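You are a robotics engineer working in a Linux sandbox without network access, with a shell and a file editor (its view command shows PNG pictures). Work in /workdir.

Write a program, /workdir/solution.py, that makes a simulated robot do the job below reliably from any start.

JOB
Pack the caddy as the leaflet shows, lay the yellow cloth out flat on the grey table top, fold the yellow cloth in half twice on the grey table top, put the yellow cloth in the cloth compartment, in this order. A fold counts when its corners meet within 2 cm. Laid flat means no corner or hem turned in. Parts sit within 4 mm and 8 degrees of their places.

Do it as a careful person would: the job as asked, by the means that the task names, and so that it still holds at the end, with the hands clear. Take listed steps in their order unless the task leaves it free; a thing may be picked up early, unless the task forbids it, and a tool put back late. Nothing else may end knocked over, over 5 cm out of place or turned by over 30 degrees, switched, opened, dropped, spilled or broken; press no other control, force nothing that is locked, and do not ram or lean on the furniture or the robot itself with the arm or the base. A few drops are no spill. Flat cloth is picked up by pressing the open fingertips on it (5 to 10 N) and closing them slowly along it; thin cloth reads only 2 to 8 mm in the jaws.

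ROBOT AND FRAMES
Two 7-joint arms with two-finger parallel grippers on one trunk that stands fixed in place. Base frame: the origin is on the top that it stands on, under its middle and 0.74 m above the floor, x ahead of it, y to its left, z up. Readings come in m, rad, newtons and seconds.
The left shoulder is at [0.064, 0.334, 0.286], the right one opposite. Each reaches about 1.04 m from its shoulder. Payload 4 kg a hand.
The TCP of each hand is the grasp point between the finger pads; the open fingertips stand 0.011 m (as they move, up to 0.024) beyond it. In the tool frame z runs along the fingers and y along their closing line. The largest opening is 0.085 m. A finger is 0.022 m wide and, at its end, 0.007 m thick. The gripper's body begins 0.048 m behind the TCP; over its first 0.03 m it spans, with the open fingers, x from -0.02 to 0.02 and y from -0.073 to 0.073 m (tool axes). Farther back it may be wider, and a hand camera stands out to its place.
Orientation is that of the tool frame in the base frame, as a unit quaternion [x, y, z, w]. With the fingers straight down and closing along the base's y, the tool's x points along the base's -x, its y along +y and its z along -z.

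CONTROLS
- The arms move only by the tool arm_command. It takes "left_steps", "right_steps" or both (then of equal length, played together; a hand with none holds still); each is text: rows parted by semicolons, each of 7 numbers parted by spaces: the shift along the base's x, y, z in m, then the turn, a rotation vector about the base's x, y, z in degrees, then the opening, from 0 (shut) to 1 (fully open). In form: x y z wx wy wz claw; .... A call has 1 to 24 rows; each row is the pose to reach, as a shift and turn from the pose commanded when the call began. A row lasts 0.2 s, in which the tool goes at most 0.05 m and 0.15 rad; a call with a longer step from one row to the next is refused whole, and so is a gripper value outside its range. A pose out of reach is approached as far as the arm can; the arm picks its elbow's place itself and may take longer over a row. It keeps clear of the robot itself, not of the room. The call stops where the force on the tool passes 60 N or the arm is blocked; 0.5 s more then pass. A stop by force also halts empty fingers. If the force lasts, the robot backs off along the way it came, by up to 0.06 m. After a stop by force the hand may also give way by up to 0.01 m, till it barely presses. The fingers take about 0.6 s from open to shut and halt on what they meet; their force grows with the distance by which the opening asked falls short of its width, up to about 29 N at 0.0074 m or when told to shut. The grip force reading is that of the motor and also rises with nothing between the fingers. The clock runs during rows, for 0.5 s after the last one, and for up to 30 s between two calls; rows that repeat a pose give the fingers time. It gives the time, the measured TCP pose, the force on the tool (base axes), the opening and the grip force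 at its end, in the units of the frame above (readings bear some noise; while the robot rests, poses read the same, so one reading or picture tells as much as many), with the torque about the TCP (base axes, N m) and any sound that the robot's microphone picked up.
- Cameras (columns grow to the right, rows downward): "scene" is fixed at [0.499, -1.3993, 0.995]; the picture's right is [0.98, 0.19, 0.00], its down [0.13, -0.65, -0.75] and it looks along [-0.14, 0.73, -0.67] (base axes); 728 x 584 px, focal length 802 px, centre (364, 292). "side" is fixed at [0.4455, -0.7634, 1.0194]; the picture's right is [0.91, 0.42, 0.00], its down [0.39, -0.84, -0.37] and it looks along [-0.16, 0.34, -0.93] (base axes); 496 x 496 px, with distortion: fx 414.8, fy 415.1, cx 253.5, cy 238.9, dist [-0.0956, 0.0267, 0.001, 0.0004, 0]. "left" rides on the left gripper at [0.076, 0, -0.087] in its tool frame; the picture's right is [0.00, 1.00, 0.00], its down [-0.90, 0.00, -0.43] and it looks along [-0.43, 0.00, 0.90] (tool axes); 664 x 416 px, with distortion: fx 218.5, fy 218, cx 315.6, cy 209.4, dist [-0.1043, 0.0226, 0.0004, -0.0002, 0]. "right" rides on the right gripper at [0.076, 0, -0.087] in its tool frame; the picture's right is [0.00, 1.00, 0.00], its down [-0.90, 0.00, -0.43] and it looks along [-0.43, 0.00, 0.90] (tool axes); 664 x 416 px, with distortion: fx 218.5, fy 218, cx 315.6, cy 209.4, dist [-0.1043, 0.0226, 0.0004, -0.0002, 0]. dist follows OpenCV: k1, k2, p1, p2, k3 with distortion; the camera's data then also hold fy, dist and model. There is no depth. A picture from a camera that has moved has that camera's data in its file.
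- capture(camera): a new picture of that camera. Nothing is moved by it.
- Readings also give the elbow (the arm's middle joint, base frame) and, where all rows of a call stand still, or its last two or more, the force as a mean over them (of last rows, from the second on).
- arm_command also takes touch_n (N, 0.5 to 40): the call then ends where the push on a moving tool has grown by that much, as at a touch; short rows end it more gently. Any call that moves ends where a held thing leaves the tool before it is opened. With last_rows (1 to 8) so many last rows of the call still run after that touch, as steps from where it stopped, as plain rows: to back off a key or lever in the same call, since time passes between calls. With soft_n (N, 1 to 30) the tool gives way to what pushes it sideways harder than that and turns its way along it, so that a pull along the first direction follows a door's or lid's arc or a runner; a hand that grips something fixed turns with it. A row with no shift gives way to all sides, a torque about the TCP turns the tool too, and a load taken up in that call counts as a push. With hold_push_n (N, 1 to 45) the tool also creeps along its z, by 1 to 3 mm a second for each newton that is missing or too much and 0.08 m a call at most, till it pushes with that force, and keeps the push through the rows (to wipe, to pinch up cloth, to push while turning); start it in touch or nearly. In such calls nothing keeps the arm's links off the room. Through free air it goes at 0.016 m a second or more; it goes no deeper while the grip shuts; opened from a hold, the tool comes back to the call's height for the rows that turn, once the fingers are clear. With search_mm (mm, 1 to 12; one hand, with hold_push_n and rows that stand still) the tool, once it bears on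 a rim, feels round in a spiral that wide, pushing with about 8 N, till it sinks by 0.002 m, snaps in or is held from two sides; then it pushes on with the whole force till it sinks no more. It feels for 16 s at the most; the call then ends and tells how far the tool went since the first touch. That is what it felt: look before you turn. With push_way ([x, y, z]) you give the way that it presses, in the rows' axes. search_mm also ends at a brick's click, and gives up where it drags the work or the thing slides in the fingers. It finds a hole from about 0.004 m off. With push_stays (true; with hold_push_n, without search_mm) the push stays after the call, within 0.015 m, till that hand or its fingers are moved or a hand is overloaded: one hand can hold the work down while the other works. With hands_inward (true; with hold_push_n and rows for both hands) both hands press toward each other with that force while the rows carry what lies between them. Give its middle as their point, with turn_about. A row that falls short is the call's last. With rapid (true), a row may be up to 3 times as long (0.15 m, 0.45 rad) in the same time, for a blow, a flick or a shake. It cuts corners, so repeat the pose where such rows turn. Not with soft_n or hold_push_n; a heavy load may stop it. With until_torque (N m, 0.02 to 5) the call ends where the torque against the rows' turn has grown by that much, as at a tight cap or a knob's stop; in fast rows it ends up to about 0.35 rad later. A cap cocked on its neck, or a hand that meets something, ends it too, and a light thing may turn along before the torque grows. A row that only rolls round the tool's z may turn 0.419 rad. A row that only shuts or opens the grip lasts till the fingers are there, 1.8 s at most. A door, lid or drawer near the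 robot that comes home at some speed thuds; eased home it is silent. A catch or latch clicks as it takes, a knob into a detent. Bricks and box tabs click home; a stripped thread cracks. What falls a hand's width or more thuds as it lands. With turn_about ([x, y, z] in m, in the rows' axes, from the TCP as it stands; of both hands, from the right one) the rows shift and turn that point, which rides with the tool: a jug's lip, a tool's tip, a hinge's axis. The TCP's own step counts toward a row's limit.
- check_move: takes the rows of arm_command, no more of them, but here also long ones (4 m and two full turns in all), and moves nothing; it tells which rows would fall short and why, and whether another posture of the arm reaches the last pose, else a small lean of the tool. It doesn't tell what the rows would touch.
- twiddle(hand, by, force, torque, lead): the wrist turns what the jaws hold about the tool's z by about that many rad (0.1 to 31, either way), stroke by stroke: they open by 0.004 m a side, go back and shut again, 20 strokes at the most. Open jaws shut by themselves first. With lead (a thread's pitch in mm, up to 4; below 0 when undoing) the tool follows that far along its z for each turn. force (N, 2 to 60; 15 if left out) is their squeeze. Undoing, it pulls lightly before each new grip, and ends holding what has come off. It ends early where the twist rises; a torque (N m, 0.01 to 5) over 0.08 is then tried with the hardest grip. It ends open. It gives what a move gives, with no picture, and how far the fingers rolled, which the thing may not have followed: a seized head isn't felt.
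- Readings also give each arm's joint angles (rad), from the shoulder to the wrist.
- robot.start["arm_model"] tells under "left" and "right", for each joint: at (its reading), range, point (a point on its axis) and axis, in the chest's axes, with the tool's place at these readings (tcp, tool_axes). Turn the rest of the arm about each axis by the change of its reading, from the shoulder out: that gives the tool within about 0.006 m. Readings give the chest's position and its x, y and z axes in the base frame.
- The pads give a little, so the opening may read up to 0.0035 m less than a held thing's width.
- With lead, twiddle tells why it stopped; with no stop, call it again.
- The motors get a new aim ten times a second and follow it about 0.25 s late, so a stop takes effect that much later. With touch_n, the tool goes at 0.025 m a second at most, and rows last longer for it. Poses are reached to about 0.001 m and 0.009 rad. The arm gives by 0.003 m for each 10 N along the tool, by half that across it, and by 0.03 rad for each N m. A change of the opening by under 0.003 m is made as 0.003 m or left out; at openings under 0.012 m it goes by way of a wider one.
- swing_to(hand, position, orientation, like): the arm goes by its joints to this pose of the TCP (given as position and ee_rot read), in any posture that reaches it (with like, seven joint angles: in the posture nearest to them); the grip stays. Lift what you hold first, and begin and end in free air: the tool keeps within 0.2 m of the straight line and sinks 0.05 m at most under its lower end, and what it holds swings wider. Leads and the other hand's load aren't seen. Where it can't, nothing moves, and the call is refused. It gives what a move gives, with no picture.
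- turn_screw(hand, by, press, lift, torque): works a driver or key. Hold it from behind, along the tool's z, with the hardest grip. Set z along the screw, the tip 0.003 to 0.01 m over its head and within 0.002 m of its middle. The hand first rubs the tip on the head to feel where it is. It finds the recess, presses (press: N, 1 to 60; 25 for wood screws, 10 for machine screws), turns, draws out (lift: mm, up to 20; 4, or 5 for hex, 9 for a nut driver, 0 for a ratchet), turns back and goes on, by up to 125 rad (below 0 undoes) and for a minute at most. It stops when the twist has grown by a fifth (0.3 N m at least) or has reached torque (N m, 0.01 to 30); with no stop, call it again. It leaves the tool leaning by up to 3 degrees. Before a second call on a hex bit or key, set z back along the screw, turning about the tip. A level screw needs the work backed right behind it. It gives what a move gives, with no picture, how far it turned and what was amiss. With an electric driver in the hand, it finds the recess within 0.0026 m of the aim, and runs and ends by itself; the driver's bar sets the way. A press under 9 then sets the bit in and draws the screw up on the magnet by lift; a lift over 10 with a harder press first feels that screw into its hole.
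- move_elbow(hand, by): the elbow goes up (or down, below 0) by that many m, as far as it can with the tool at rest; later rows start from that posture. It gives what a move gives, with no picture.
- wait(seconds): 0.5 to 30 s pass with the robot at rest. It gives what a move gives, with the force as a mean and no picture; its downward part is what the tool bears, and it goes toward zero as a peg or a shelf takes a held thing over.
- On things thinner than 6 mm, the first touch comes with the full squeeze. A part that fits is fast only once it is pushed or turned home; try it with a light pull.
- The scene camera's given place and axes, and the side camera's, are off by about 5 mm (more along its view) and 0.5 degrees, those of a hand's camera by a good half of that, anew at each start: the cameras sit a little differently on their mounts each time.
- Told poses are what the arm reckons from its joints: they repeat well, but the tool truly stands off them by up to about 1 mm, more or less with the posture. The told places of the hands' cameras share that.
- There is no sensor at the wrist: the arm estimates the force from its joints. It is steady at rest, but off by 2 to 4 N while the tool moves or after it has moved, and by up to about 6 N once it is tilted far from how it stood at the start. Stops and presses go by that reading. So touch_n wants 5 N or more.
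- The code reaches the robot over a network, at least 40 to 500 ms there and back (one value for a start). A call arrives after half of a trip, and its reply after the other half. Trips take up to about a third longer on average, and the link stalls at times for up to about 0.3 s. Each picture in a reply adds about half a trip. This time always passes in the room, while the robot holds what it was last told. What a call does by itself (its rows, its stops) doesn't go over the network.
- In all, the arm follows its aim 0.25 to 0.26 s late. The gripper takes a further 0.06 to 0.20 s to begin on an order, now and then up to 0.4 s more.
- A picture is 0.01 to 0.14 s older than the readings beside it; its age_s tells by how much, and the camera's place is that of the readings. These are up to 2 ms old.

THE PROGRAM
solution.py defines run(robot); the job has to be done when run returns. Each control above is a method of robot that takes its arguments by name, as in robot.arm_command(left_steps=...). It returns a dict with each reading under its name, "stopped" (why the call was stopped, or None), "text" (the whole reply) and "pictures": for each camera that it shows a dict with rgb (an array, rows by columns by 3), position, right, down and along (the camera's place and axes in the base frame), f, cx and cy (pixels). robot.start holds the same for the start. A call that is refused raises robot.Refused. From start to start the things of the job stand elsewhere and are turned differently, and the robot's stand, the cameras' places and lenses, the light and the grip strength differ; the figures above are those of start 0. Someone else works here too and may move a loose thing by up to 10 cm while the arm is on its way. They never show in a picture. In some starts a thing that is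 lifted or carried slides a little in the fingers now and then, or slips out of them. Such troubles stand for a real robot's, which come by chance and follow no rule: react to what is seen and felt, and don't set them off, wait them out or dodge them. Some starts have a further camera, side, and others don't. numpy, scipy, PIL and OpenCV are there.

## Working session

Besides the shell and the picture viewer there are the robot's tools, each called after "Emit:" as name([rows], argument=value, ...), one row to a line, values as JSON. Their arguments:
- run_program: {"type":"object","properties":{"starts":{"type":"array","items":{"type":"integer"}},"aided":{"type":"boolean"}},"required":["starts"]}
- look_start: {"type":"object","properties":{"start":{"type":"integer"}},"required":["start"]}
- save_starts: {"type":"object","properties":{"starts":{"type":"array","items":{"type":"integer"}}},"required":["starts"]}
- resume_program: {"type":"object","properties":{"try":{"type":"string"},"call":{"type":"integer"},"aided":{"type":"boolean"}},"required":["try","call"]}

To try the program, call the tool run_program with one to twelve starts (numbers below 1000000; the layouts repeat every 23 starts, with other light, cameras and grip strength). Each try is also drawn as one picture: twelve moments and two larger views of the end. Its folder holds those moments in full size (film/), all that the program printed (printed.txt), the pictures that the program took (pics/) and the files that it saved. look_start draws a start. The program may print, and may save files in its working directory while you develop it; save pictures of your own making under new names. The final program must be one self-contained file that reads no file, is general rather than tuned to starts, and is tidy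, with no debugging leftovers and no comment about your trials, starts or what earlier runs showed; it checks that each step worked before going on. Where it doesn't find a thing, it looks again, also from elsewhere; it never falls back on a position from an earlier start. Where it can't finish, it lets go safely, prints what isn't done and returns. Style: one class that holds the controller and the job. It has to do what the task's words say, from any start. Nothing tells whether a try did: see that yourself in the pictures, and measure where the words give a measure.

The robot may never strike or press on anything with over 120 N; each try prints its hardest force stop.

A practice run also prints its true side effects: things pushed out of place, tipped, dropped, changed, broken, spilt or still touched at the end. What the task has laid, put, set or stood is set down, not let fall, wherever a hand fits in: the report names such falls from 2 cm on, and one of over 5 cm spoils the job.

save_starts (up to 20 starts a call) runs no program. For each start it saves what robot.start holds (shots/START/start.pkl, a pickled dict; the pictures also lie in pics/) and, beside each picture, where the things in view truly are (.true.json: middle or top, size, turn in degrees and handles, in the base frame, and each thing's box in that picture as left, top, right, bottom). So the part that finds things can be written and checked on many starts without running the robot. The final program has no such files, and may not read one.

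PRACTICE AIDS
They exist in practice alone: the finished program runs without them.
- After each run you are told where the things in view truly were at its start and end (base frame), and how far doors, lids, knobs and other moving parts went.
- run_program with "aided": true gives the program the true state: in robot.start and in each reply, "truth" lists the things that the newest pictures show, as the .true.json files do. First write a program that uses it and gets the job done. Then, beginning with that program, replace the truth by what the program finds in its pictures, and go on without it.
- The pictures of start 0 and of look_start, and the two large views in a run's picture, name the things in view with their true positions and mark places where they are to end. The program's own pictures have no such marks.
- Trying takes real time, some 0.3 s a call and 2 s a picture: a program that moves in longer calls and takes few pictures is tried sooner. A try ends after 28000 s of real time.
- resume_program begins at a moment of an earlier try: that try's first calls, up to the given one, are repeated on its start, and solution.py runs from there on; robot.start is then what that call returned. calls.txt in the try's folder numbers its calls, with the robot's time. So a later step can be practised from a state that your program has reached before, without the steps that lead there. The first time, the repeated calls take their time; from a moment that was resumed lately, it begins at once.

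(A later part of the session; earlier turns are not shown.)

```bash
cd /workdir && cat src/g_cloth.py src/i_fold.py | tail -c +29001; cat src/h_flat.py
```

```text
    # ---- Laying the cloth flat ----

    def tip_grip(self, corner):
        """A grip across a corner of any shape."""
        inward = heading(angle_of(corner.edges[0]) + corner.angle / 2)
        return Grip(corner.point + 0.022 * inward, across(inward), 0.04, np.zeros(2))

    def corner_grip(self, corner, other):
        """A grip on a corner that, where it can, pleats the edge toward another corner and turns nothing in."""
        which = np.argmax(corner.edges @ (other.point - corner.point))
        edge = corner.edges[which]
        if abs(corner.angle - np.pi / 2) > 0.4 or edge @ unit(other.point - corner.point) < 0.9:
            return self.tip_grip(corner)
        inward = across(edge) * (1 - 2 * which)
        return Grip(corner.point + 0.025 * edge + 0.012 * inward, edge, 0.036, 0.018 * edge)

    def hanging_shape(self, span):
        """The outline that the cloth is laid down in from grips so far apart, with the room each point needs."""
        if span == 0:
            return np.array([(0, 0, 0.06), (0.07, 0.2, 0.01), (-0.07, 0.2, 0.01), (0.07, 0.3, 0.01),
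                             (-0.07, 0.3, 0.01), (0, 0.39, 0.06)])
        if span > 0.31:
            return np.array([(0.2, 0, 0.05), (-0.2, 0, 0.05), (0, 0, 0.01), (0.1, 0.1, 0.01),
                             (-0.1, 0.1, 0.01), (0, 0.2, 0.06)])
        return np.array([(side * CLOTH_SIDE / 4, back * (CLOTH_SIDE - 0.01) / 4, 0.05 if abs(side) == 2 and back % 4 == 0 else 0.01)
                         for side in range(-2, 3) for back in range(5)])

    def plan_airing(self, corners, centre, turn_over=False):
        """A plan to lift the cloth by one corner or two and to lay it down again, or None."""
        if len(corners) == 1:
            grip = self.tip_grip(corners[0])
            outward = across(grip.closing)
            return self.plan_lay([grip], grip.point - 0.1 * outward, outward, self.hanging_shape(0), 0.34, [0])
        grips = [self.corner_grip(*pair) for pair in (corners, corners[::-1])]
        line = grips[1].point - grips[0].point
        side = across(unit(line))
        aside = (centre - grips[0].point) @ side
        shape = self.hanging_shape(np.linalg.norm(line))
        ways = [(centre, np.sign(aside) * (side if turn_over else -side))]
        if abs(aside) < 0.04:
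            ways = [(centre - aside * side, way) for way in (side, -side)]
        plans = [self.plan_lay(grips, *way, shape, shape[:, 1].max() - 0.05, DRAGS) for way in ways]
        return max(filter(None, plans), key=lambda plan: plan["worth"], default=None)

    def stretch(self, plan):
        """Draw the hands apart till the cloth between them is taut, and plan anew how to lay it down."""
        poses = {hand: self.pose(hand) for hand in HANDS}
        line = (tip_of(poses["left"]) - tip_of(poses["right"]))[:2]
        ways = {hand: np.r_[sign * unit(line), np.zeros(5)] for hand, sign in zip(HANDS, (1, -1))}
        steps = np.arange(0.002, max(0.38 - np.linalg.norm(line), 0.006) / 2, 0.002)
        paths = {hand: poses[hand] + np.outer(steps, ways[hand]) for hand in HANDS}
        count = max(np.r_[np.minimum(*(self.slack(hand, paths[hand]) for hand in HANDS)) > 0, False].argmin(), 1)
        self.play({hand: path[:count] for hand, path in paths.items()}, touch_n=6)
        self.move({hand: self.pose(hand) - 0.004 * ways[hand] for hand in HANDS})
        tips = np.array([tip_of(self.pose(hand)) for hand in HANDS])
        slides = [placed(np.r_[0, 0, plan["turned"]], plan["grips"][hand].slide) for hand in HANDS]
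        grips = [Grip(tip[:2] - slide, -across(heading(self.pose(hand)[3])), 0.0, slide)
                 for hand, tip, slide in zip(HANDS, tips, slides)]
        forward = across(unit(line)) * np.sign(across(line) @ plan["forward"])
        shape = self.hanging_shape(np.linalg.norm(tips[0] - tips[1]))
        return self.plan_lay(grips, tips[:, :2].mean(0), forward, shape, shape[:, 1].max() - 0.05, DRAGS,
                             lifted=tips[:, 2].mean()) or plan

    def air(self, plan, smooth=True):
        """Lift the cloth, stretch it if both hands hold it, and lay it down."""
        if not self.lift(plan):
            return
        if len(plan["paths"]) == 2 and self.grips_hold(HANDS):
            taut = self.stretch(plan)
            if taut is not plan:
                self.follow(taut, slice(1, -6), 0.03)
            plan = taut
        self.released = np.array([tip_of(path[-1])[:2] for path in plan["paths"].values()])
        self.lay(plan, smooth)

    def rate_corner(self, view, outline, corner):
        """The log of the chance that a corner of the outline is one of the cloth's own, lying alone.

        Such a corner is smooth, stands out from the heap and casts no shadow on the table.
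        """
        span = np.arange(-0.06, 0.0601, 0.001)
        offsets = np.dstack(np.meshgrid(span, span))
        reach = np.linalg.norm(offsets, axis=2)
        light = np.log(self.sample(view, view["rgb"][..., :2].sum(2, np.float32), level(corner.point + offsets, 0.002)) + 5)
        cloth = cv2.fillPoly(np.zeros(reach.shape, np.uint8), [np.int32(1000 * (outline - corner.point) + 60.5)], 1)
        inside, outside = ndimage.distance_transform_edt(cloth) > 3.5, ndimage.distance_transform_edt(1 - cloth)
        rim, table = (outside > 3) & (outside < 7) & (reach < 0.03), (outside > 18) & (outside < 28) & (reach < 0.05)
        shadow = np.median(light[table]) - np.median(light[rim])
        smooth = ndimage.gaussian_filter(light * inside, 2) / (ndimage.gaussian_filter(inside * 1.0, 2) + 1e-6)
        rough = np.log(np.hypot(*np.gradient(smooth))[inside & (reach < 0.05)].mean() + 0.001) + 4.4
        odds = (0.6 - 13 * np.clip(shadow, 0, 0.3) - 1.6 * rough + 3 * np.clip(np.pi / 2 - corner.angle, -0.3, 0.3)
                + 12 * (min(np.linalg.norm(corner.point - middle_of(outline)), 0.18) - 0.13) + 10 * (min(*corner.lengths, 0.1) - 0.03))
        return -np.logaddexp(0, -np.nan_to_num(odds, nan=-3)) - 0.1 * rough

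    def beside(self, outline, corner, way):
        """A spot on the outline a little way from a corner, as a corner to grip."""
        index = np.linalg.norm(outline - corner.point, axis=1).argmin() + 30 * way
        behind, point, ahead = outline[(index + np.array([-10, 0, 10])) % len(outline)]
        edges = np.array([unit(ahead - point), unit(behind - point)])
        return Corner(point, edges, np.zeros(2), (angle_of(edges[1]) - angle_of(edges[0])) % (2 * np.pi))

    def choices(self, view, outline, stuck):
        """The corners to lift the cloth by, one or two at a time, with the most promising first."""
        share = area_of(outline) / CLOTH_SIDE ** 2
        rated = [(self.rate_corner(view, outline, corner), corner) for corner in corners_of(outline)]
        options = [(rate - 1 - (len(self.released) == 1) - 20 * max(share - 0.45, 0) + 5 * stuck, [corner]) for rate, corner in rated]
        for (rate, corner), (other_rate, other) in itertools.combinations(sorted(rated, key=lambda item: -item[0]), 2):
            line = other.point - corner.point
            length = np.linalg.norm(line)
            worth = rate + other_rate
            again = [np.linalg.norm(self.released - end.point, axis=1).min(initial=1) < 0.06 for end in (corner, other)]
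            worth -= 0.15 * sum(again) + (1.5 if share < 0.6 else 0.6) * (all(again) and len(self.released) == 2)
            if length > 0.32:
                options += [(worth - 0.7 - 20 * max(share - 0.5, 0), [corner, self.beside(outline, other, way)]) for way in (1, -1)]
            elif length > 0.12:
                sides = (outline - corner.point) @ across(unit(line))
                bulge = min(sides.max(), -sides.min())
                options.append((worth + 1.5 * np.exp(-((length - CLOTH_SIDE) / 0.035) ** 2 - (bulge / 0.03) ** 2), [corner, other]))
        return [option[1] for option in sorted(options, key=lambda option: self.dice.normal(0, 0.1) - option[0])]

    def flaws(self, outline):
        """Where an outline falls short of the flat cloth's, worst first; None if it is far from square."""
        if area_of(outline) < 0.86 * CLOTH_SIDE ** 2 or sides_of(frame_of(outline)).min() < 0.245:
            return None
        square, loop = square_near(frame_of(outline)), outline.astype(np.float32)
        flaws = []
        for corner, after in zip(square, np.roll(square, -1, 0)):
            for spots, way in (([corner], unit(corner - square.mean(0))),
                               (corner + np.outer(np.linspace(0.25, 0.75, 9), after - corner), unit(across(corner - after)))):
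                depths = [-cv2.pointPolygonTest(loop, tuple(spot), True) for spot in spots]
                flaws.append(Flaw(max(depths), spots[np.argmax(depths)], way))
        return sorted(flaws, key=lambda flaw: -flaw.depth)

    def smooth_out(self, flaws, tried):
        """Spread the cloth toward the worst flaw that is still worth a try. Tells whether there was one."""
        for flaw in flaws:
            before = [earlier.depth for earlier in tried if earlier.way @ flaw.way > 0.9]
            if flaw.depth < 0.007 or len(tried) > 6 or before and (
                    len(before) > 2 or flaw.depth < FLAT_WITHIN or flaw.depth > before[-1] - 0.002):
                continue
            plan = self.plan_spread(flaw.spot - flaw.way * min(2 * flaw.depth + 0.022, 0.075), flaw.way)
            if plan:
                tried.append(flaw)
                self.spread(*plan)
                return True
        return False

    def plan_turning_over(self, outline):
        """If a corner is cut off, a plan that lays the cloth on its other face, where the flap can be reached."""
        frame = frame_of(outline)
        gaps = np.array([np.linalg.norm(nearest(outline, point) - point) for point in frame])

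        def corner(index, other):
            edges = np.array([unit(frame[(index + step) % 4] - frame[index]) for step in (1, -1)])
            past_flap = max(1.4 * gaps[index] - 0.005, 0) * unit(frame[other] - frame[index])
            return Corner(frame[index] + past_flap, edges, np.zeros(2), np.pi / 2)

        worst = gaps.argmax()
        for other in sorted(((worst + 1) % 4, (worst - 1) % 4), key=lambda index: -gaps[index]):
            plan = gaps[worst] > 0.011 and self.plan_airing([corner(worst, other), corner(other, worst)], frame.mean(0), True)
            if plan:
                return plan
        return None

    def flatten(self):
        """Air and smooth the cloth till it lies flat. Gives its outline."""
        shares, tried, slid, idle = [], [], False, 0
        for count in range(70):
            outline, view = self.see_cloth()
            flaws = self.flaws(outline)
            if flaws:
                frame = frame_of(outline)
                if flaws[0].depth > 0.007 and self.room_for(frame) < 0.03 and not slid:
                    slid = True
                    self.slide(frame, climb(lambda shift: min(self.room_for(moved(frame, shift)), 0.05) - 0.1 * np.linalg.norm(
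                        shift * (1, 1, 0.15)), np.zeros(3), (0.02, 0.02, 0.1), 2)[0])
                    continue
                if self.smooth_out(flaws, tried):
                    continue
                if flaws[0].depth < FLAT_WITHIN + 0.0002 * max(count - 30, 0):
                    return outline
                plan = self.plan_turning_over(outline) if tried else None
                if plan:
                    tried = []
                    self.air(plan, smooth=False)
                    continue
            shares.append(area_of(outline) / CLOTH_SIDE ** 2)
            stuck = len(shares) > 2 and shares[-1] < 0.6 and max(shares[-2:]) < shares[-3] + 0.05
            shares, tried, slid = [] if stuck else shares, [], False
            plans = (self.plan_airing(corners, middle_of(outline)) for corners in self.choices(view, outline, stuck))
            plan = next(filter(None, plans), None)
            idle = 0 if plan else idle + 1
            if idle == 3:
                break
            if plan:
                self.air(plan)
        raise Unfinished("the cloth could not be laid flat")
```

Emit:
run_program(starts=[26,27,28,29,30,31,32,33,34,35,36,37], aided=true)

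```text
start 26: the program ran to its end; ended at 1174 s after 552 calls; force stops 0; side effects: none; picture: runs/062_start26/film.png
truly, at the start (base frame, m): optics caddy middle [0.528, -0.461, 0.014], turned -39.0 degrees; air blower middle [0.582, -0.714, 0.049], turned -143.0 degrees; lens cleaner bottle middle [0.425, -0.621, 0.044], turned 12.0 degrees; swab tube middle [0.269, -0.511, 0.04], turned 87.0 degrees; lens brush middle [0.515, -0.684, 0.037], turned 127.0 degrees; magnifying loupe middle [0.445, -0.691, 0.022], turned 52.0 degrees; blue cover glass pot middle [0.202, -0.368, 0.018], turned 156.0 degrees; orange cover glass pot middle [0.312, -0.554, 0.018], turned 126.0 degrees; yellow cloth middle [0.17, -0.186, 0.019], its own corners [[0.081, -0.141, 0.001], [0.176, -0.189, 0.001], [0.301, -0.207, 0.001], [0.15, -0.268, 0.001]], 23% lying open; grey table top top [0.354, -0.212, 0.0], turned -45.0 degrees; cloth compartment top [0.48, -0.422, 0.006], turned -39.0 degrees; leaflet middle [0.624, -0.158, 0.133], turned -44.0 degrees
truly, at the end (base frame, m): optics caddy middle [0.53, -0.457, 0.014], turned -38.0 degrees; air blower middle [0.661, -0.481, 0.055], turned 156.0 degrees; lens cleaner bottle middle [0.619, -0.44, 0.05], turned 2.0 degrees; swab tube middle [0.587, -0.48, 0.046], turned 97.0 degrees; lens brush middle [0.559, -0.518, 0.043], turned -152.0 degrees; magnifying loupe middle [0.535, -0.552, 0.028], turned -65.0 degrees; blue cover glass pot middle [0.623, -0.533, 0.024], turned -122.0 degrees; orange cover glass pot middle [0.584, -0.58, 0.024], turned 126.0 degrees; yellow cloth middle [0.2, -0.032, 0.002], its own corners [[0.355, 0.092, 0.002], [0.073, 0.099, 0.002], [0.045, -0.154, 0.003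], [0.325, -0.185, 0.01]], 95% lying open; grey table top top [0.354, -0.212, 0.0], turned -45.0 degrees; cloth compartment top [0.481, -0.418, 0.006], turned -38.0 degrees; leaflet middle [0.624, -0.158, 0.133], turned -44.0 degrees
V 2 packed 226s [] 23A 56A 95g12> 95g11s 96g6
flat[193] S4 sides 278 276 278 279 z 1 1 3 2 >4
f1[202] m12 p 0.0 0.0 w17,20 lying 0.00 z 57,55 | -1,-2,6 -3,-5,19 | -2,-1,6 -5,-5,19 | S6 291,142,280,143 1.00 ok >-61
f2[243] m10 p 0.2 0.1 w17,20 lying 0.00 z 67,85 | 1,-2,1 -1,2,1 -5,-1,6 -1,-2,2 max 6 | 1,-1,1 -1,1,1 -5,0,6 -1,-1,3 max 6 | S8 145,146,144,142 1.00 ok
stow[273] >-12 m21 p0.00 w39 z 67,52,93,80 | S10 140,148,137,146 0.99 ok K -78,80,7 -61,86,8 -98,78,36 -87,60,7 max 38 redo 25a 21a 24a 25A 26a 50A 59A 68A 69A 72A 93g12> 90g19s 93g17s 93g16s 94g12s 95g9sNot done: lay out, fold and stow the cloth (time cap).
 end 1174s

start 27: the program ran to its end; ended at 1157 s after 569 calls; force stops 0; side effects: none; picture: runs/062_start27/film.png
truly, at the start (base frame, m): optics caddy middle [0.51, -0.428, 0.014], turned -43.0 degrees; air blower middle [0.586, -0.728, 0.049], turned 102.0 degrees; lens cleaner bottle middle [0.38, -0.513, 0.044], turned 51.0 degrees; swab tube middle [0.49, -0.661, 0.04], turned 163.0 degrees; lens brush middle [0.348, -0.3, 0.037], turned -99.0 degrees; magnifying loupe middle [0.302, -0.489, 0.022], turned -118.0 degrees; blue cover glass pot middle [0.194, -0.457, 0.018], turned -148.0 degrees; orange cover glass pot middle [0.408, -0.575, 0.018], turned -14.0 degrees; yellow cloth middle [0.179, -0.233, 0.017], its own corners [[0.105, -0.177, 0.001], [0.201, -0.192, 0.015], [0.313, -0.252, 0.001], [0.159, -0.301, 0.001]], 24% lying open; grey table top top [0.354, -0.212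, 0.0], turned -45.0 degrees; cloth compartment top [0.465, -0.386, 0.006], turned -43.0 degrees; leaflet middle [0.59, -0.125, 0.133], turned -45.0 degrees
truly, at the end (base frame, m): optics caddy middle [0.509, -0.427, 0.014], turned -44.0 degrees; air blower middle [0.637, -0.463, 0.055], turned 163.0 degrees; lens cleaner bottle middle [0.6, -0.42, 0.05], turned 51.0 degrees; swab tube middle [0.565, -0.456, 0.046], turned 173.0 degrees; lens brush middle [0.533, -0.491, 0.043], turned 171.0 degrees; magnifying loupe middle [0.504, -0.521, 0.028], turned -156.0 degrees; blue cover glass pot middle [0.595, -0.512, 0.024], turned -58.0 degrees; orange cover glass pot middle [0.552, -0.557, 0.024], turned -14.0 degrees; yellow cloth middle [0.197, -0.085, 0.005], its own corners [[0.099, -0.09, 0.003], [0.115, -0.062, 0.015], [0.106, -0.095, 0.005], [0.098, -0.088, 0.001]], 26% lying open; grey table top top [0.354, -0.212, 0.0], turned -45.0 degrees; cloth compartment top [0.464, -0.384, 0.006], turned -44.0 degrees; leaflet middle [0.59, -0.125, 0.133], turned -45.0 degrees
V 0 packed 205s [] 24a 39A 51A 91g17> 91g13s 91g14s 91g14s 91g14s 91g14A 95g6
flat[267] S9 sides 281 275 273 282 z 1 1 17 3
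f1[267] m9 p 0.1 0.0 w20,20 lying 0.00 z 67,67 | 3,-7,12 -15,-6,20 | 4,-6,11 -6,-4,15 | S10 289,144,284,141 1.00 ok >92
f2[309] m9 p 0.1 0.2 w20,15 lying 0.09 z 69,9 MISS | S12 143,275,142,285 0.99 ok
f2[323] m8 p 0.1 0.2 w20,24 lying 0.00 z 79,70 | -1,0,8 1,0,1 19,-10,1 3,-6,6 max 22 | -1,0,6 1,0,1 21,-9,1 6,-5,6 max 24 | S13 145,138,145,163 0.99 BAD 27A 31A 52A 52A 86A 93g18> 92g17s 93g15s 97g5
flat[479] S22 sides 280 282 280 282 z 5 6 5 1 >3
f1[488] m13 p 0.0 0.1 w20,15 lying 0.00 z 83,77 | 6,-3,3 -25,0,4 | 6,-3,3 -25,1,4 | S24 282,147,281,137 1.00 ok >-48
f2[528] m6 p 0.1 0.2 MISS | S26 275,147,276,138 1.00 ok
f2[541] m6 p 0.1 0.2 w15,15 lying 0.00 z 68,75 | -1,1,3 1,-1,1 8,-31,15 -11,-1,5 max 35 | -1,0,3 1,0,1 8,-31,15 -10,-1,5 max 34Not done: lay out, fold and stow the cloth (time cap).
 end 1157s

start 28: the program ran to its end; ended at 739 s after 340 calls; force stops 0; side effects: none; picture: runs/062_start28/film.png
truly, at the start (base frame, m): optics caddy middle [0.548, -0.486, 0.014], turned 133.0 degrees; air blower middle [0.5, -0.669, 0.049], turned -67.0 degrees; lens cleaner bottle middle [0.324, -0.576, 0.044], turned -158.0 degrees; swab tube middle [0.438, -0.599, 0.04], turned 111.0 degrees; lens brush middle [0.275, -0.471, 0.037], turned -96.0 degrees; magnifying loupe middle [0.241, -0.37, 0.022], turned 165.0 degrees; blue cover glass pot middle [0.39, -0.674, 0.018], turned 20.0 degrees; orange cover glass pot middle [0.639, -0.719, 0.018], turned -130.0 degrees; yellow cloth middle [0.17, -0.23, 0.016], its own corners [[0.115, -0.227, 0.001], [0.176, -0.221, 0.001], [0.299, -0.22, 0.001], [0.159, -0.3, 0.001]], 23% lying open; grey table top top [0.354, -0.212, 0.0], turned -45.0 degrees; cloth compartment top [0.59, -0.532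, 0.006], turned 133.0 degrees; leaflet middle [0.619, -0.211, 0.133], turned -41.0 degrees
truly, at the end (base frame, m): optics caddy middle [0.548, -0.486, 0.014], turned 133.0 degrees; air blower middle [0.422, -0.443, 0.055], turned 54.0 degrees; lens cleaner bottle middle [0.456, -0.489, 0.05], turned -177.0 degrees; swab tube middle [0.495, -0.454, 0.046], turned 81.0 degrees; lens brush middle [0.529, -0.421, 0.043], turned 165.0 degrees; magnifying loupe middle [0.558, -0.392, 0.028], turned 155.0 degrees; blue cover glass pot middle [0.467, -0.398, 0.024], turned 10.0 degrees; orange cover glass pot middle [0.513, -0.354, 0.024], turned -129.0 degrees; yellow cloth middle [0.596, -0.536, 0.009], its own corners [[0.589, -0.631, 0.016], [0.586, -0.632, 0.012], [0.572, -0.629, 0.007], [0.583, -0.631, 0.007]], 26% lying open; grey table top top [0.354, -0.212, 0.0], turned -45.0 degrees; cloth compartment top [0.59, -0.531, 0.006], turned 133.0 degrees; leaflet middle [0.619, -0.211, 0.133], turned -41.0 degrees
V 1 packed 244s [] 22a 41A 44A 77A 96g11s 97g6
flat[226] S5 sides 278 278 271 280 z 5 4 2 15 >17
f1[236] m12 p 0.0 0.1 w16,20 lying 0.00 z 76,72 | 3,-11,4 3,-10,1 | 5,-10,4 4,-12,1 | S7 279,138,291,139 1.00 ok >74
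f2[275] m4 p 0.2 0.1 w29,32 lying 0.00 z 63,68 | -1,1,1 1,-1,1 -1,1,13 -3,5,14 max 7 | -1,1,1 1,-1,1 -1,1,12 -2,5,12 max 6 | S9 143,146,145,138 0.99 ok
stow[304] >62 m18 p0.00 w36 z 101,84,78,59 | S11 146,145,147,147 1.00 ok K -72,69,16 -71,72,12 -59,80,7 -68,74,7 max 17 DONE end 739s

start 29: the program ran to its end; ended at 1175 s after 574 calls; force stops 0; side effects: none; picture: runs/062_start29/film.png
truly, at the start (base frame, m): optics caddy middle [0.532, -0.46, 0.014], turned -45.0 degrees; air blower middle [0.535, -0.745, 0.049], turned -173.0 degrees; lens cleaner bottle middle [0.463, -0.64, 0.044], turned 133.0 degrees; swab tube middle [0.384, -0.512, 0.04], turned -163.0 degrees; lens brush middle [0.236, -0.466, 0.037], turned -119.0 degrees; magnifying loupe middle [0.131, -0.394, 0.022], turned 152.0 degrees; blue cover glass pot middle [0.305, -0.569, 0.018], turned 68.0 degrees; orange cover glass pot middle [0.295, -0.34, 0.018], turned -112.0 degrees; yellow cloth middle [0.118, -0.204, 0.017], its own corners [[0.025, -0.216, 0.001], [0.093, -0.181, 0.001], [0.237, -0.16, 0.001], [0.152, -0.244, 0.001]], 21% lying open; grey table top top [0.354, -0.212, 0.0], turned -45.0 degrees; cloth compartment top [0.489, -0.416, 0.006], turned -45.0 degrees; leaflet middle [0.6, -0.172, 0.133], turned -47.0 degrees
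truly, at the end (base frame, m): optics caddy middle [0.511, -0.478, 0.014], turned -47.0 degrees; air blower middle [0.636, -0.523, 0.055], turned -55.0 degrees; lens cleaner bottle middle [0.601, -0.476, 0.05], turned 133.0 degrees; swab tube middle [0.565, -0.51, 0.046], turned -153.0 degrees; lens brush middle [0.53, -0.542, 0.043], turned -14.0 degrees; magnifying loupe middle [0.501, -0.573, 0.028], turned 168.0 degrees; blue cover glass pot middle [0.592, -0.568, 0.024], turned 105.0 degrees; orange cover glass pot middle [0.546, -0.61, 0.024], turned -114.0 degrees; yellow cloth middle [0.231, -0.002, 0.004], its own corners [[0.303, -0.161, 0.001], [0.369, 0.102, 0.009], [0.158, 0.165, 0.006], [0.184, -0.098, 0.009]], 72% lying open; grey table top top [0.354, -0.212, 0.0], turned -45.0 degrees; cloth compartment top [0.469, -0.432, 0.006], turned -47.0 degrees; leaflet middle [0.6, -0.172, 0.133], turned -47.0 degrees
V 2 packed 491s ['lens '] 20a 32A 50A 71A 93g32> 93g29s 95g27s 95g28F 81A 81A 96g20> 96g22s 96g12s 97g13A 93g24> 92g20s 97g13s 97g12s 98g12F 81ANot done: lay out, fold and stow the cloth (time cap).
 end 1174s

start 30: the program ran to its end; ended at 1171 s after 498 calls; force stops 0; side effects: none; picture: runs/062_start30/film.png
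truly, at the start (base frame, m): optics caddy middle [0.519, -0.446, 0.014], turned -46.0 degrees; air blower middle [0.253, -0.414, 0.049], turned -16.0 degrees; lens cleaner bottle middle [0.33, -0.328, 0.044], turned -40.0 degrees; swab tube middle [0.347, -0.594, 0.04], turned 163.0 degrees; lens brush middle [0.278, -0.559, 0.037], turned 138.0 degrees; magnifying loupe middle [0.231, -0.494, 0.022], turned -160.0 degrees; blue cover glass pot middle [0.429, -0.647, 0.018], turned -55.0 degrees; orange cover glass pot middle [0.363, -0.508, 0.018], turned 6.0 degrees; yellow cloth middle [0.169, -0.144, 0.018], its own corners [[0.097, -0.094, 0.001], [0.172, -0.12, 0.001], [0.295, -0.178, 0.001], [0.146, -0.207, 0.001]], 22% lying open; grey table top top [0.354, -0.212, 0.0], turned -45.0 degrees; cloth compartment top [0.476, -0.402, 0.006], turned -46.0 degrees; leaflet middle [0.622, -0.189, 0.133], turned -49.0 degrees
truly, at the end (base frame, m): optics caddy middle [0.519, -0.446, 0.014], turned -46.0 degrees; air blower middle [0.646, -0.489, 0.055], turned 5.0 degrees; lens cleaner bottle middle [0.61, -0.443, 0.05], turned -80.0 degrees; swab tube middle [0.573, -0.477, 0.046], turned 163.0 degrees; lens brush middle [0.54, -0.511, 0.043], turned 48.0 degrees; magnifying loupe middle [0.51, -0.541, 0.028], turned -165.0 degrees; blue cover glass pot middle [0.6, -0.535, 0.024], turned -25.0 degrees; orange cover glass pot middle [0.555, -0.577, 0.024], turned 6.0 degrees; yellow cloth middle [0.23, -0.041, 0.011], its own corners [[0.215, -0.023, 0.001], [0.206, 0.07, 0.007], [0.208, -0.065, 0.006], [0.22, -0.217, 0.001]], 44% lying open; grey table top top [0.354, -0.212, 0.0], turned -45.0 degrees; cloth compartment top [0.476, -0.402, 0.006],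 turned -46.0 degrees; leaflet middle [0.622, -0.189, 0.133], turned -49.0 degrees
V 0 packed 289s ['magni'] 22A 42a 44A 55A 91g14> 91g17s 91g12s 91g12s 93g10s 94g10s 93g11s 94g10s 95g10A 97g7
flat[333] S13 sides 282 276 277 269 z 1 6 1 12 >13
f1[344] m24 p 0.1 0.0 w18,18 lying 0.00 z 57,82 | 14,-13,1 11,-4,1 | 18,-15,1 11,-1,1 | S15 291,136,285,146 0.99 ok >-68
f2[385] m5 p 0.2 0.1 w21,21 lying 0.00 z 13,69 MISS | S17 267,146,285,145 0.98 BAD 48A 45A 47a 37A 28aNot done: lay out, fold and stow the cloth (time cap).
 end 1171s

start 31: the program ran to its end; ended at 1170 s after 556 calls; force stops 0; side effects: none; picture: runs/062_start31/film.png
truly, at the start (base frame, m): optics caddy middle [0.501, -0.44, 0.014], turned -47.0 degrees; air blower middle [0.644, -0.646, 0.049], turned 70.0 degrees; lens cleaner bottle middle [0.356, -0.508, 0.044], turned -176.0 degrees; swab tube middle [0.228, -0.43, 0.04], turned -159.0 degrees; lens brush middle [0.451, -0.688, 0.037], turned -91.0 degrees; magnifying loupe middle [0.321, -0.588, 0.022], turned -53.0 degrees; blue cover glass pot middle [0.209, -0.365, 0.018], turned -42.0 degrees; orange cover glass pot middle [0.376, -0.654, 0.018], turned -74.0 degrees; yellow cloth middle [0.145, -0.167, 0.018], its own corners [[0.084, -0.135, 0.001], [0.142, -0.139, 0.008], [0.267, -0.221, 0.001], [0.146, -0.207, 0.004]], 19% lying open; grey table top top [0.354, -0.212, 0.0], turned -45.0 degrees; cloth compartment top [0.459, -0.394, 0.006], turned -47.0 degrees; leaflet middle [0.669, -0.234, 0.133], turned -50.0 degrees
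truly, at the end (base frame, m): optics caddy middle [0.503, -0.441, 0.014], turned -49.0 degrees; air blower middle [0.627, -0.489, 0.055], turned 9.0 degrees; lens cleaner bottle middle [0.594, -0.441, 0.05], turned 174.0 degrees; swab tube middle [0.555, -0.475, 0.046], turned -50.0 degrees; lens brush middle [0.52, -0.506, 0.043], turned -16.0 degrees; magnifying loupe middle [0.489, -0.534, 0.028], turned 45.0 degrees; blue cover glass pot middle [0.581, -0.533, 0.024], turned -33.0 degrees; orange cover glass pot middle [0.534, -0.573, 0.024], turned -117.0 degrees; yellow cloth middle [0.221, -0.076, 0.009], its own corners [[0.16, -0.134, 0.001], [0.185, -0.099, 0.001], [0.234, 0.074, 0.007], [0.278, 0.054, 0.001]], 35% lying open; grey table top top [0.354, -0.212, 0.0], turned -45.0 degrees; cloth compartment top [0.463, -0.393, 0.006], turned -49.0 degrees; leaflet middle [0.669, -0.234, 0.133], turned -50.0 degrees
V 1 packed 462s ['lens '] 19a 38A 51A 94g39> 90g40s 95g32s 95g32s 96g31F 76A 98g8> 95g10s 96g10s 97g9
flat[409] S12 sides 280 274 276 281 z 1 10 1 1 >9
f1[418] m28 p 0.0 0.0 w20,93 lying 0.00 z 65,50 | 3,-3,7 -3,0,5 | 3,-3,7 -2,0,5 | S14 294,140,280,143 1.00 BAD 50A 49A 47a 38A 32a 34aNot done: lay out, fold and stow the cloth (time cap).
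 end 1170s

start 32: the program ran to its end; ended at 1207 s after 550 calls; force stops 0; side effects: none; picture: runs/062_start32/film.png
truly, at the start (base frame, m): optics caddy middle [0.518, -0.438, 0.014], turned -48.0 degrees; air blower middle [0.532, -0.684, 0.049], turned 76.0 degrees; lens cleaner bottle middle [0.212, -0.45, 0.044], turned -111.0 degrees; swab tube middle [0.479, -0.723, 0.04], turned 127.0 degrees; lens brush middle [0.271, -0.471, 0.037], turned 41.0 degrees; magnifying loupe middle [0.207, -0.537, 0.022], turned -85.0 degrees; blue cover glass pot middle [0.465, -0.636, 0.018], turned -145.0 degrees; orange cover glass pot middle [0.396, -0.555, 0.018], turned -142.0 degrees; yellow cloth middle [0.143, -0.167, 0.019], its own corners [[0.059, -0.178, 0.001], [0.142, -0.197, 0.001], [0.278, -0.154, 0.001], [0.154, -0.221, 0.001]], 21% lying open; grey table top top [0.354, -0.212, 0.0], turned -45.0 degrees; cloth compartment top [0.477, -0.392, 0.006], turned -48.0 degrees; leaflet middle [0.646, -0.212, 0.133], turned -51.0 degrees
truly, at the end (base frame, m): optics caddy middle [0.512, -0.437, 0.014], turned -49.0 degrees; air blower middle [0.637, -0.484, 0.055], turned 7.0 degrees; lens cleaner bottle middle [0.604, -0.437, 0.05], turned -101.0 degrees; swab tube middle [0.565, -0.471, 0.046], turned 137.0 degrees; lens brush middle [0.529, -0.502, 0.043], turned 116.0 degrees; magnifying loupe middle [0.499, -0.531, 0.028], turned -25.0 degrees; blue cover glass pot middle [0.591, -0.528, 0.024], turned 144.0 degrees; orange cover glass pot middle [0.544, -0.57, 0.024], turned -116.0 degrees; yellow cloth middle [0.231, -0.082, 0.004], its own corners [[0.102, -0.218, 0.001], [0.117, 0.06, 0.012], [0.233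, 0.023, 0.01], [0.35, -0.206, 0.001]], 71% lying open; grey table top top [0.354, -0.212, 0.0], turned -45.0 degrees; cloth compartment top [0.471, -0.39, 0.006], turned -49.0 degrees; leaflet middle [0.646, -0.212, 0.133], turned -51.0 degrees
V 2 packed 242s ['orang'] 21a 22A 42A 49A 50A 54A 50a 41A 62A 93g15> 92g13s 92g13s 92g13s 92g13s 92g13A 97g6
flat[380] S15 sides 279 277 282 281 z 1 6 1 1 >9
f1[390] m30 p 0.0 0.0 w20,25 lying 0.00 z 60,47 | 12,-7,10 2,-4,3 | 14,-7,10 1,-3,3 | S17 285,140,283,143 1.00 ok >-64
f2[430] m2 p 0.1 0.1 w15,15 lying 0.22 z 1,68 MISS | S19 272,143,279,145 0.99 ok
f2[450] m4 p 0.2 0.1 w20,20 lying 0.12 z 1,77 MISS | S20 278,140,284,145 0.98 ok
f2[464] m9 p 0.2 0.1 w15,15 lying 0.00 z 88,69 | 1,-2,1 -1,2,3 10,-29,2 -30,-3,3 max 46 | 2,-2,1 -2,2,2 9,-29,1 -29,-5,3 max 45 | S21 151,147,129,156 0.99 BAD 26a 34A 45ANot done: lay out, fold and stow the cloth (time cap).
 end 1207s

start 33: the program ran to its end; ended at 1176 s after 523 calls; force stops 2, the hardest at 92 N; side effects: none; picture: runs/062_start33/film.png
truly, at the start (base frame, m): optics caddy middle [0.411, -0.376, 0.014], turned -43.0 degrees; air blower middle [0.587, -0.709, 0.049], turned -5.0 degrees; lens cleaner bottle middle [0.244, -0.449, 0.044], turned -147.0 degrees; swab tube middle [0.284, -0.53, 0.04], turned 171.0 degrees; lens brush middle [0.486, -0.725, 0.037], turned 168.0 degrees; magnifying loupe middle [0.356, -0.573, 0.022], turned 50.0 degrees; blue cover glass pot middle [0.412, -0.653, 0.018], turned 136.0 degrees; orange cover glass pot middle [0.624, -0.533, 0.018], turned -45.0 degrees; yellow cloth middle [0.145, -0.157, 0.017], its own corners [[0.065, -0.112, 0.001], [0.135, -0.14, 0.001], [0.273, -0.175, 0.001], [0.136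, -0.218, 0.001]], 22% lying open; grey table top top [0.354, -0.212, 0.0], turned -45.0 degrees; cloth compartment top [0.366, -0.334, 0.006], turned -43.0 degrees; leaflet middle [0.571, -0.115, 0.133], turned -42.0 degrees
truly, at the end (base frame, m): optics caddy middle [0.414, -0.374, 0.014], turned -44.0 degrees; air blower middle [0.542, -0.411, 0.055], turned -65.0 degrees; lens cleaner bottle middle [0.505, -0.366, 0.05], turned -87.0 degrees; swab tube middle [0.469, -0.403, 0.046], turned 151.0 degrees; lens brush middle [0.435, -0.438, 0.043], turned -113.0 degrees; magnifying loupe middle [0.409, -0.469, 0.028], turned 23.0 degrees; blue cover glass pot middle [0.499, -0.459, 0.024], turned 84.0 degrees; orange cover glass pot middle [0.456, -0.503, 0.024], turned -47.0 degrees; yellow cloth middle [0.186, 0.052, 0.005], its own corners [[0.281, 0.078, 0.006], [0.319, -0.076, 0.001], [0.04, -0.069, 0.004], [0.082, 0.13, 0.003]], 76% lying open; grey table top top [0.354, -0.212, 0.0], turned -45.0 degrees; cloth compartment top [0.369, -0.331, 0.006], turned -44.0 degrees; leaflet middle [0.465, -0.039, 0.133], turned -64.0 degrees
V 0 packed 247s [] 21a 33A 69A 69A 69A 84A 91g36> 92g35s 93g21s 94g16s 95g14s 96g16s 96g15s 96g16F 81A 96g23> 96g24s 97g16s 96g20F 75A 75A 76A 76A 76A 76A 76A 76ANot done: lay out, fold and stow the cloth (time cap).
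 end 1176s

start 34: the program ran to its end; ended at 1169 s after 523 calls; force stops 0; side effects: none; picture: runs/062_start34/film.png
truly, at the start (base frame, m): optics caddy middle [0.477, -0.429, 0.014], turned -43.0 degrees; air blower middle [0.28, -0.481, 0.049], turned -8.0 degrees; lens cleaner bottle middle [0.452, -0.686, 0.044], turned 139.0 degrees; swab tube middle [0.381, -0.656, 0.04], turned -22.0 degrees; lens brush middle [0.527, -0.665, 0.037], turned 41.0 degrees; magnifying loupe middle [0.181, -0.444, 0.022], turned -2.0 degrees; blue cover glass pot middle [0.343, -0.607, 0.018], turned -133.0 degrees; orange cover glass pot middle [0.663, -0.68, 0.018], turned -84.0 degrees; yellow cloth middle [0.16, -0.147, 0.017], its own corners [[0.073, -0.16, 0.001], [0.14, -0.139, 0.001], [0.288, -0.116, 0.001], [0.18, -0.174, 0.012]], 19% lying open; grey table top top [0.354, -0.212, 0.0], turned -45.0 degrees; cloth compartment top [0.432, -0.386, 0.006], turned -43.0 degrees; leaflet middle [0.601, -0.227, 0.133], turned -46.0 degrees
truly, at the end (base frame, m): optics caddy middle [0.478, -0.429, 0.014], turned -44.0 degrees; air blower middle [0.606, -0.467, 0.055], turned -40.0 degrees; lens cleaner bottle middle [0.569, -0.422, 0.05], turned 149.0 degrees; swab tube middle [0.533, -0.459, 0.046], turned 9.0 degrees; lens brush middle [0.501, -0.493, 0.043], turned 41.0 degrees; magnifying loupe middle [0.473, -0.523, 0.028], turned 18.0 degrees; blue cover glass pot middle [0.562, -0.514, 0.024], turned 137.0 degrees; orange cover glass pot middle [0.52, -0.558, 0.024], turned -85.0 degrees; yellow cloth middle [0.231, 0.046, 0.002], its own corners [[0.407, -0.039, 0.001], [0.153, -0.119, 0.004], [0.052, 0.133, 0.001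], [0.313, 0.212, 0.001]], 94% lying open; grey table top top [0.354, -0.212, 0.0], turned -45.0 degrees; cloth compartment top [0.434, -0.386, 0.006], turned -44.0 degrees; leaflet middle [0.601, -0.227, 0.133], turned -46.0 degrees
V 1 packed 219s [] 19A 38a 37a 40a 44A 57A 83A 96g12> 96g13s 97g11s 97g9
flat[285] S10 sides 268 261 279 279 z 11 1 5 1
f1[285] m21 p 0.2 0.0 w22,14 lying 0.00 z 76,63 | 18,-15,1 -10,-9,9 | 17,-15,1 -9,-8,8 | S11 292,142,290,141 0.99 ok >-69
f2[327] m3 p 0.1 0.1 w25,25 lying 0.00 z 77,67 | -6,11,1 6,-11,1 12,1,2 2,13,9 max 24 | -6,11,1 6,-11,1 13,1,2 2,14,7 max 25 | S13 146,144,161,148 0.98 BAD 27a 28a 25a 34A 46A 64A 95g12> 92g18s 93g16s 94g16s 94g16s 94g16sNot done: lay out, fold and stow the cloth (time cap).
 end 1169s

start 35: the program ran to its end; ended at 1171 s after 536 calls; force stops 0; side effects: none; picture: runs/062_start35/film.png
truly, at the start (base frame, m): optics caddy middle [0.52, -0.439, 0.014], turned -47.0 degrees; air blower middle [0.649, -0.655, 0.049], turned -101.0 degrees; lens cleaner bottle middle [0.267, -0.437, 0.044], turned 1.0 degrees; swab tube middle [0.18, -0.441, 0.04], turned -17.0 degrees; lens brush middle [0.328, -0.527, 0.037], turned -32.0 degrees; magnifying loupe middle [0.197, -0.368, 0.022], turned 10.0 degrees; blue cover glass pot middle [0.237, -0.503, 0.018], turned 150.0 degrees; orange cover glass pot middle [0.448, -0.645, 0.018], turned 112.0 degrees; yellow cloth middle [0.196, -0.173, 0.018], its own corners [[0.107, -0.186, 0.001], [0.173, -0.155, 0.001], [0.326, -0.14, 0.001], [0.212, -0.205, 0.007]], 20% lying open; grey table top top [0.354, -0.212, 0.0], turned -45.0 degrees; cloth compartment top [0.478, -0.394, 0.006], turned -47.0 degrees; leaflet middle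 [0.58, -0.13, 0.133], turned -45.0 degrees
truly, at the end (base frame, m): optics caddy middle [0.509, -0.437, 0.014], turned -48.0 degrees; air blower middle [0.635, -0.482, 0.055], turned -161.0 degrees; lens cleaner bottle middle [0.6, -0.434, 0.05], turned 22.0 degrees; swab tube middle [0.562, -0.469, 0.046], turned 62.0 degrees; lens brush middle [0.527, -0.502, 0.043], turned -121.0 degrees; magnifying loupe middle [0.499, -0.532, 0.028], turned -21.0 degrees; blue cover glass pot middle [0.59, -0.526, 0.024], turned 94.0 degrees; orange cover glass pot middle [0.543, -0.568, 0.024], turned 105.0 degrees; yellow cloth middle [0.218, -0.107, 0.003], its own corners [[0.081, -0.176, 0.012], [0.081, -0.178, 0.008], [0.363, -0.172, 0.002], [0.357, -0.166, 0.016]], 50% lying open; grey table top top [0.354, -0.212, 0.0], turned -45.0 degrees; cloth compartment top [0.468, -0.391, 0.006], turned -48.0 degrees; leaflet middle [0.58, -0.13, 0.133], turned -45.0 degrees
V 2 packed 217s [] 19A 43A 74A 80A 92g39> 94g33s 19a 26a 30a 40A 49A 53A 46a 34A 67A 85A 92g25> 91g30s 92g15s 92g14s 93g13s 93g13A 96g11> 96g11s 97g6
flat[504] S24 sides 276 276 285 281 z 1 9 2 1
f1[504] m8 p 0.0 0.1 w19,16 lying 0.00 z 56,47 | -1,-3,12 -6,-7,16 | -2,0,12 -6,-6,16Not done: lay out, fold and stow the cloth (time cap).
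 end 1171s

start 36: the program ran to its end; ended at 1203 s after 603 calls; force stops 0; side effects: none; picture: runs/062_start36/film.png
truly, at the start (base frame, m): optics caddy middle [0.505, -0.438, 0.014], turned -50.0 degrees; air blower middle [0.58, -0.691, 0.049], turned 110.0 degrees; lens cleaner bottle middle [0.262, -0.354, 0.044], turned 55.0 degrees; swab tube middle [0.517, -0.723, 0.04], turned -164.0 degrees; lens brush middle [0.392, -0.668, 0.037], turned -77.0 degrees; magnifying loupe middle [0.156, -0.416, 0.022], turned -71.0 degrees; blue cover glass pot middle [0.325, -0.488, 0.018], turned 129.0 degrees; orange cover glass pot middle [0.405, -0.595, 0.018], turned -96.0 degrees; yellow cloth middle [0.14, -0.243, 0.016], its own corners [[0.083, -0.2, 0.001], [0.145, -0.255, 0.002], [0.269, -0.294, 0.001], [0.124, -0.297, 0.001]], 21% lying open; grey table top top [0.354, -0.212, 0.0], turned -45.0 degrees; cloth compartment top [0.466, -0.391, 0.006], turned -50.0 degrees; leaflet middle [0.653, -0.217, 0.133], turned -47.0 degrees
truly, at the end (base frame, m): optics caddy middle [0.502, -0.437, 0.014], turned -50.0 degrees; air blower middle [0.625, -0.487, 0.055], turned 50.0 degrees; lens cleaner bottle middle [0.593, -0.44, 0.05], turned 105.0 degrees; swab tube middle [0.554, -0.471, 0.046], turned -143.0 degrees; lens brush middle [0.516, -0.502, 0.043], turned 6.0 degrees; magnifying loupe middle [0.486, -0.531, 0.028], turned -59.0 degrees; blue cover glass pot middle [0.577, -0.53, 0.024], turned 162.0 degrees; orange cover glass pot middle [0.53, -0.569, 0.024], turned -99.0 degrees; yellow cloth middle [0.294, -0.073, 0.004], its own corners [[0.378, -0.112, 0.006], [0.372, -0.119, 0.004], [0.378, -0.115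, 0.011], [0.379, -0.101, 0.018]], 27% lying open; grey table top top [0.354, -0.212, 0.0], turned -45.0 degrees; cloth compartment top [0.462, -0.389, 0.006], turned -50.0 degrees; leaflet middle [0.653, -0.217, 0.133], turned -47.0 degrees
V 0 packed 301s ['lens '] 21a 30A 57A 77A 87g40> 87g45s 94g13s 95g6
flat[292] S7 sides 280 278 281 273 z 6 1 1 5 >13
f1[301] m22 p 0.0 0.0 w15,15 lying 0.00 z 80,84 | -16,1,7 -4,-3,6 | -15,3,8 -5,-3,5 | S9 281,139,288,144 0.99 ok >100
f2[343] m11 p 0.1 0.2 w21,21 lying 0.00 z 79,66 | -1,8,4 1,-8,2 12,-6,4 -10,16,12 max 30 | 0,7,4 0,-7,2 12,-4,4 -10,20,11 max 33 | S11 157,154,149,146 0.97 BAD 27a 29A 33a 30a 53A 74A 93g18> 93g17s 94g11s 94g10s 94g9
flat[517] S22 sides 262 282 277 273 z 14 6 2 1 >1
f1[528] m28 p 0.1 0.0 w15,15 lying 0.00 z 90,67 | -5,3,9 -6,4,11 | -6,3,8 -4,1,9 | S24 292,139,281,143 1.00 ok >-66
f2[570] m0 p 0.1 0.1 w39,15 lying 0.00 z 78,59 | -2,4,6 2,-4,4 -1,2,11 -12,7,18 max 18 | -2,4,6 2,-4,4 0,3,11 -13,9,18 max 19Not done: lay out, fold and stow the cloth (time cap).
 end 1203s

start 37: the program ran to its end; ended at 1187 s after 504 calls; force stops 0; side effects: none; picture: runs/062_start37/film.png
truly, at the start (base frame, m): optics caddy middle [0.485, -0.4, 0.014], turned -44.0 degrees; air blower middle [0.571, -0.626, 0.049], turned -153.0 degrees; lens cleaner bottle middle [0.343, -0.595, 0.044], turned -175.0 degrees; swab tube middle [0.519, -0.694, 0.04], turned 105.0 degrees; lens brush middle [0.416, -0.567, 0.037], turned -106.0 degrees; magnifying loupe middle [0.265, -0.398, 0.022], turned 43.0 degrees; blue cover glass pot middle [0.552, -0.766, 0.018], turned 135.0 degrees; orange cover glass pot middle [0.322, -0.508, 0.018], turned -165.0 degrees; yellow cloth middle [0.192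, -0.175, 0.017], its own corners [[0.122, -0.129, 0.001], [0.193, -0.181, 0.001], [0.316, -0.208, 0.001], [0.193, -0.228, 0.001]], 21% lying open; grey table top top [0.354, -0.212, 0.0], turned -45.0 degrees; cloth compartment top [0.44, -0.357, 0.006], turned -44.0 degrees; leaflet middle [0.558, -0.142, 0.133], turned -40.0 degrees
truly, at the end (base frame, m): optics caddy middle [0.485, -0.4, 0.014], turned -44.0 degrees; air blower middle [0.613, -0.438, 0.055], turned -144.0 degrees; lens cleaner bottle middle [0.576, -0.392, 0.05], turned -175.0 degrees; swab tube middle [0.539, -0.43, 0.046], turned 105.0 degrees; lens brush middle [0.508, -0.463, 0.043], turned -55.0 degrees; magnifying loupe middle [0.481, -0.495, 0.028], turned -7.0 degrees; blue cover glass pot middle [0.57, -0.486, 0.024], turned 85.0 degrees; orange cover glass pot middle [0.528, -0.53, 0.024], turned -166.0 degrees; yellow cloth middle [0.225, 0.095, 0.004], its own corners [[0.353, 0.072, 0.001], [0.175, -0.062, 0.018], [0.034, 0.172, 0.015], [0.274, 0.077, 0.007]], 66% lying open; grey table top top [0.354, -0.212, 0.0], turned -45.0 degrees; cloth compartment top [0.441, -0.357, 0.006], turned -44.0 degrees; leaflet middle [0.558, -0.142, 0.133], turned -40.0 degrees
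V 1 packed 237s [] 21a 35A 65A 93g22> 92g22s 93g18s 94g16s 94g15s 95g16s 95g15s 95g15F 80A 89g24> 93g19s 93g15s 94g13s 95g12s 95g11s 96g11A 97g6
flat[380] S19 sides 279 281 271 280 z 2 4 3 7
f1[380] m3 p 0.3 0.1 w15,24 lying 0.13 z 62,64 | -11,-12,12 -17,-8,12 | -8,-11,11 -19,-8,12 | S20 291,146,285,144 1.00 ok >106
f2[428] m2 p 0.1 0.1 w24,15 lying 0.00 z 86,81 | -3,-9,2 3,9,2 16,-8,1 17,1,1 max 23 | -3,-8,2 3,8,2 17,-7,1 16,7,1 max 26 | S22 156,150,155,145 0.98 BAD 28A 73ANot done: lay out, fold and stow the cloth (time cap).
 end 1187s
```

```bash
cd /workdir && grep -n "def \|^class " lab.py | head -50; ls src_bak_034 src_bak_045; for d in src_bak_0*; do echo $d; grep -h -A1 "def " $d/i_*.py 2>/dev/null | grep '"""' | cut -c1-170 | head -8; done; ls runs | sed 's/_start.*//' | uniq -c | awk '{printf "%s:%s ",$2,$1}'
```

```text
3:def next_exp():
7:def corners(d,tag,cam='scene'):
11:def spec(point,closing,w,slide=(0,0),lean=(0,0),flip=False,roll=0):
16:def gather(d,specs,force=7,step=0.0036,tag=None,travel=True):
31:def follow(d,base,keys,fwd,step=0.022):
33:def look_at(d,c,tag,z=.22,yaw=0):
36:def spread(C):
38:def see(d,tag):
42:def sweep(d,plan,keys,step=.022,rapid=False):
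52:def finish(d,plan):
55:def hoist(d,plan):
58:def plan_over(d,frame,inner,w,slide,inset=.012,loop=.008,hk=.85,end=.012,diag=0,only=None):
82:def rel(d,tag,f,cam='scene',ref=None):
87:def raw(d,tag,cam='scene'): d.tag=tag; d.robot.capture(camera=cam); d.tag=''
88:def over(d,fr,name,inner=.025,w=.034,slide=1,wipe=True,cam=False,**k):
103:class F(Dev):
106:    def trace(s,tag): rel(s,' '+tag,s.f)
107:    def axes(s,fr): s.ref=fr.mean(0); s.f=unit(fr[2:].sum(0)-fr[:2].sum(0))
108:def gap(d):
110:def fold(d,o,layers,tag):
123:def stow(d,o):
126:def carry(d,fr,grip,roll=0,keys=((.17,.18),(.13,.125),(.045,.035),(0,.01)),diag=True,top=.22,wipe=0,stop=False):
src_bak_034:
a_head.py
b_geom.py
c_control.py
d_sight.py
e_room.py
f_pack.py
f_parts.py
g_cloth.py
h_flat.py
z_tail.py

src_bak_045:
a_head.py
b_geom.py
c_control.py
d_sight.py
e_room.py
f_pack.py
f_parts.py
g_cloth.py
h_flat.py
i_fold.py
z_tail.py
src_bak_034
src_bak_035
src_bak_037
src_bak_041
src_bak_045
        """A plan to lift the cloth by the line across the middle of its long sides and to lay it down doubled.
        """Fold the cloth in half. Gives its new outline if that has the size wanted, else None."""
        """Carry the folded cloth to its compartment."""
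src_bak_061
        """The best plan to carry the first two corners of a frame over to the other two, with its worth and margin.
        """A frame shifted by x and y and turned about its middle."""
        """The least distance of the rims of frames from what stands on the table."""
        """The shift and turn that bring a frame to where its fold is best made, and the worth of that."""
        """Press open fingers on the middle of the cloth and shift and turn it on the table."""
        """Pinch a hem at its two corners, carry it over to the far hem and smooth it down there."""
        """A plan to lift the folded cloth by the first corner of its frame and to lay it into its compartment."""
003:1 004:2 005:4 006:1 007:1 008:1 009:1 010:1 011:1 012:1 013:1 014:1 015:1 016:1 017:1 018:1 019:1 020:1 021:1 022:1 023:12 024:4 025:12 026:4 027:4 028:4 029:4 030:1 031:1 032:1 033:6 034:6 035:10 036:10 037:10 038:1 039:1 040:1 041:12 042:1 043:1 044:1 045:12 046:1 047:1 048:1 049:1 050:1 051:1 052:1 053:1 054:1 055:1 056:1 057:1 058:1 059:1 060:1 061:1 062:12 
```

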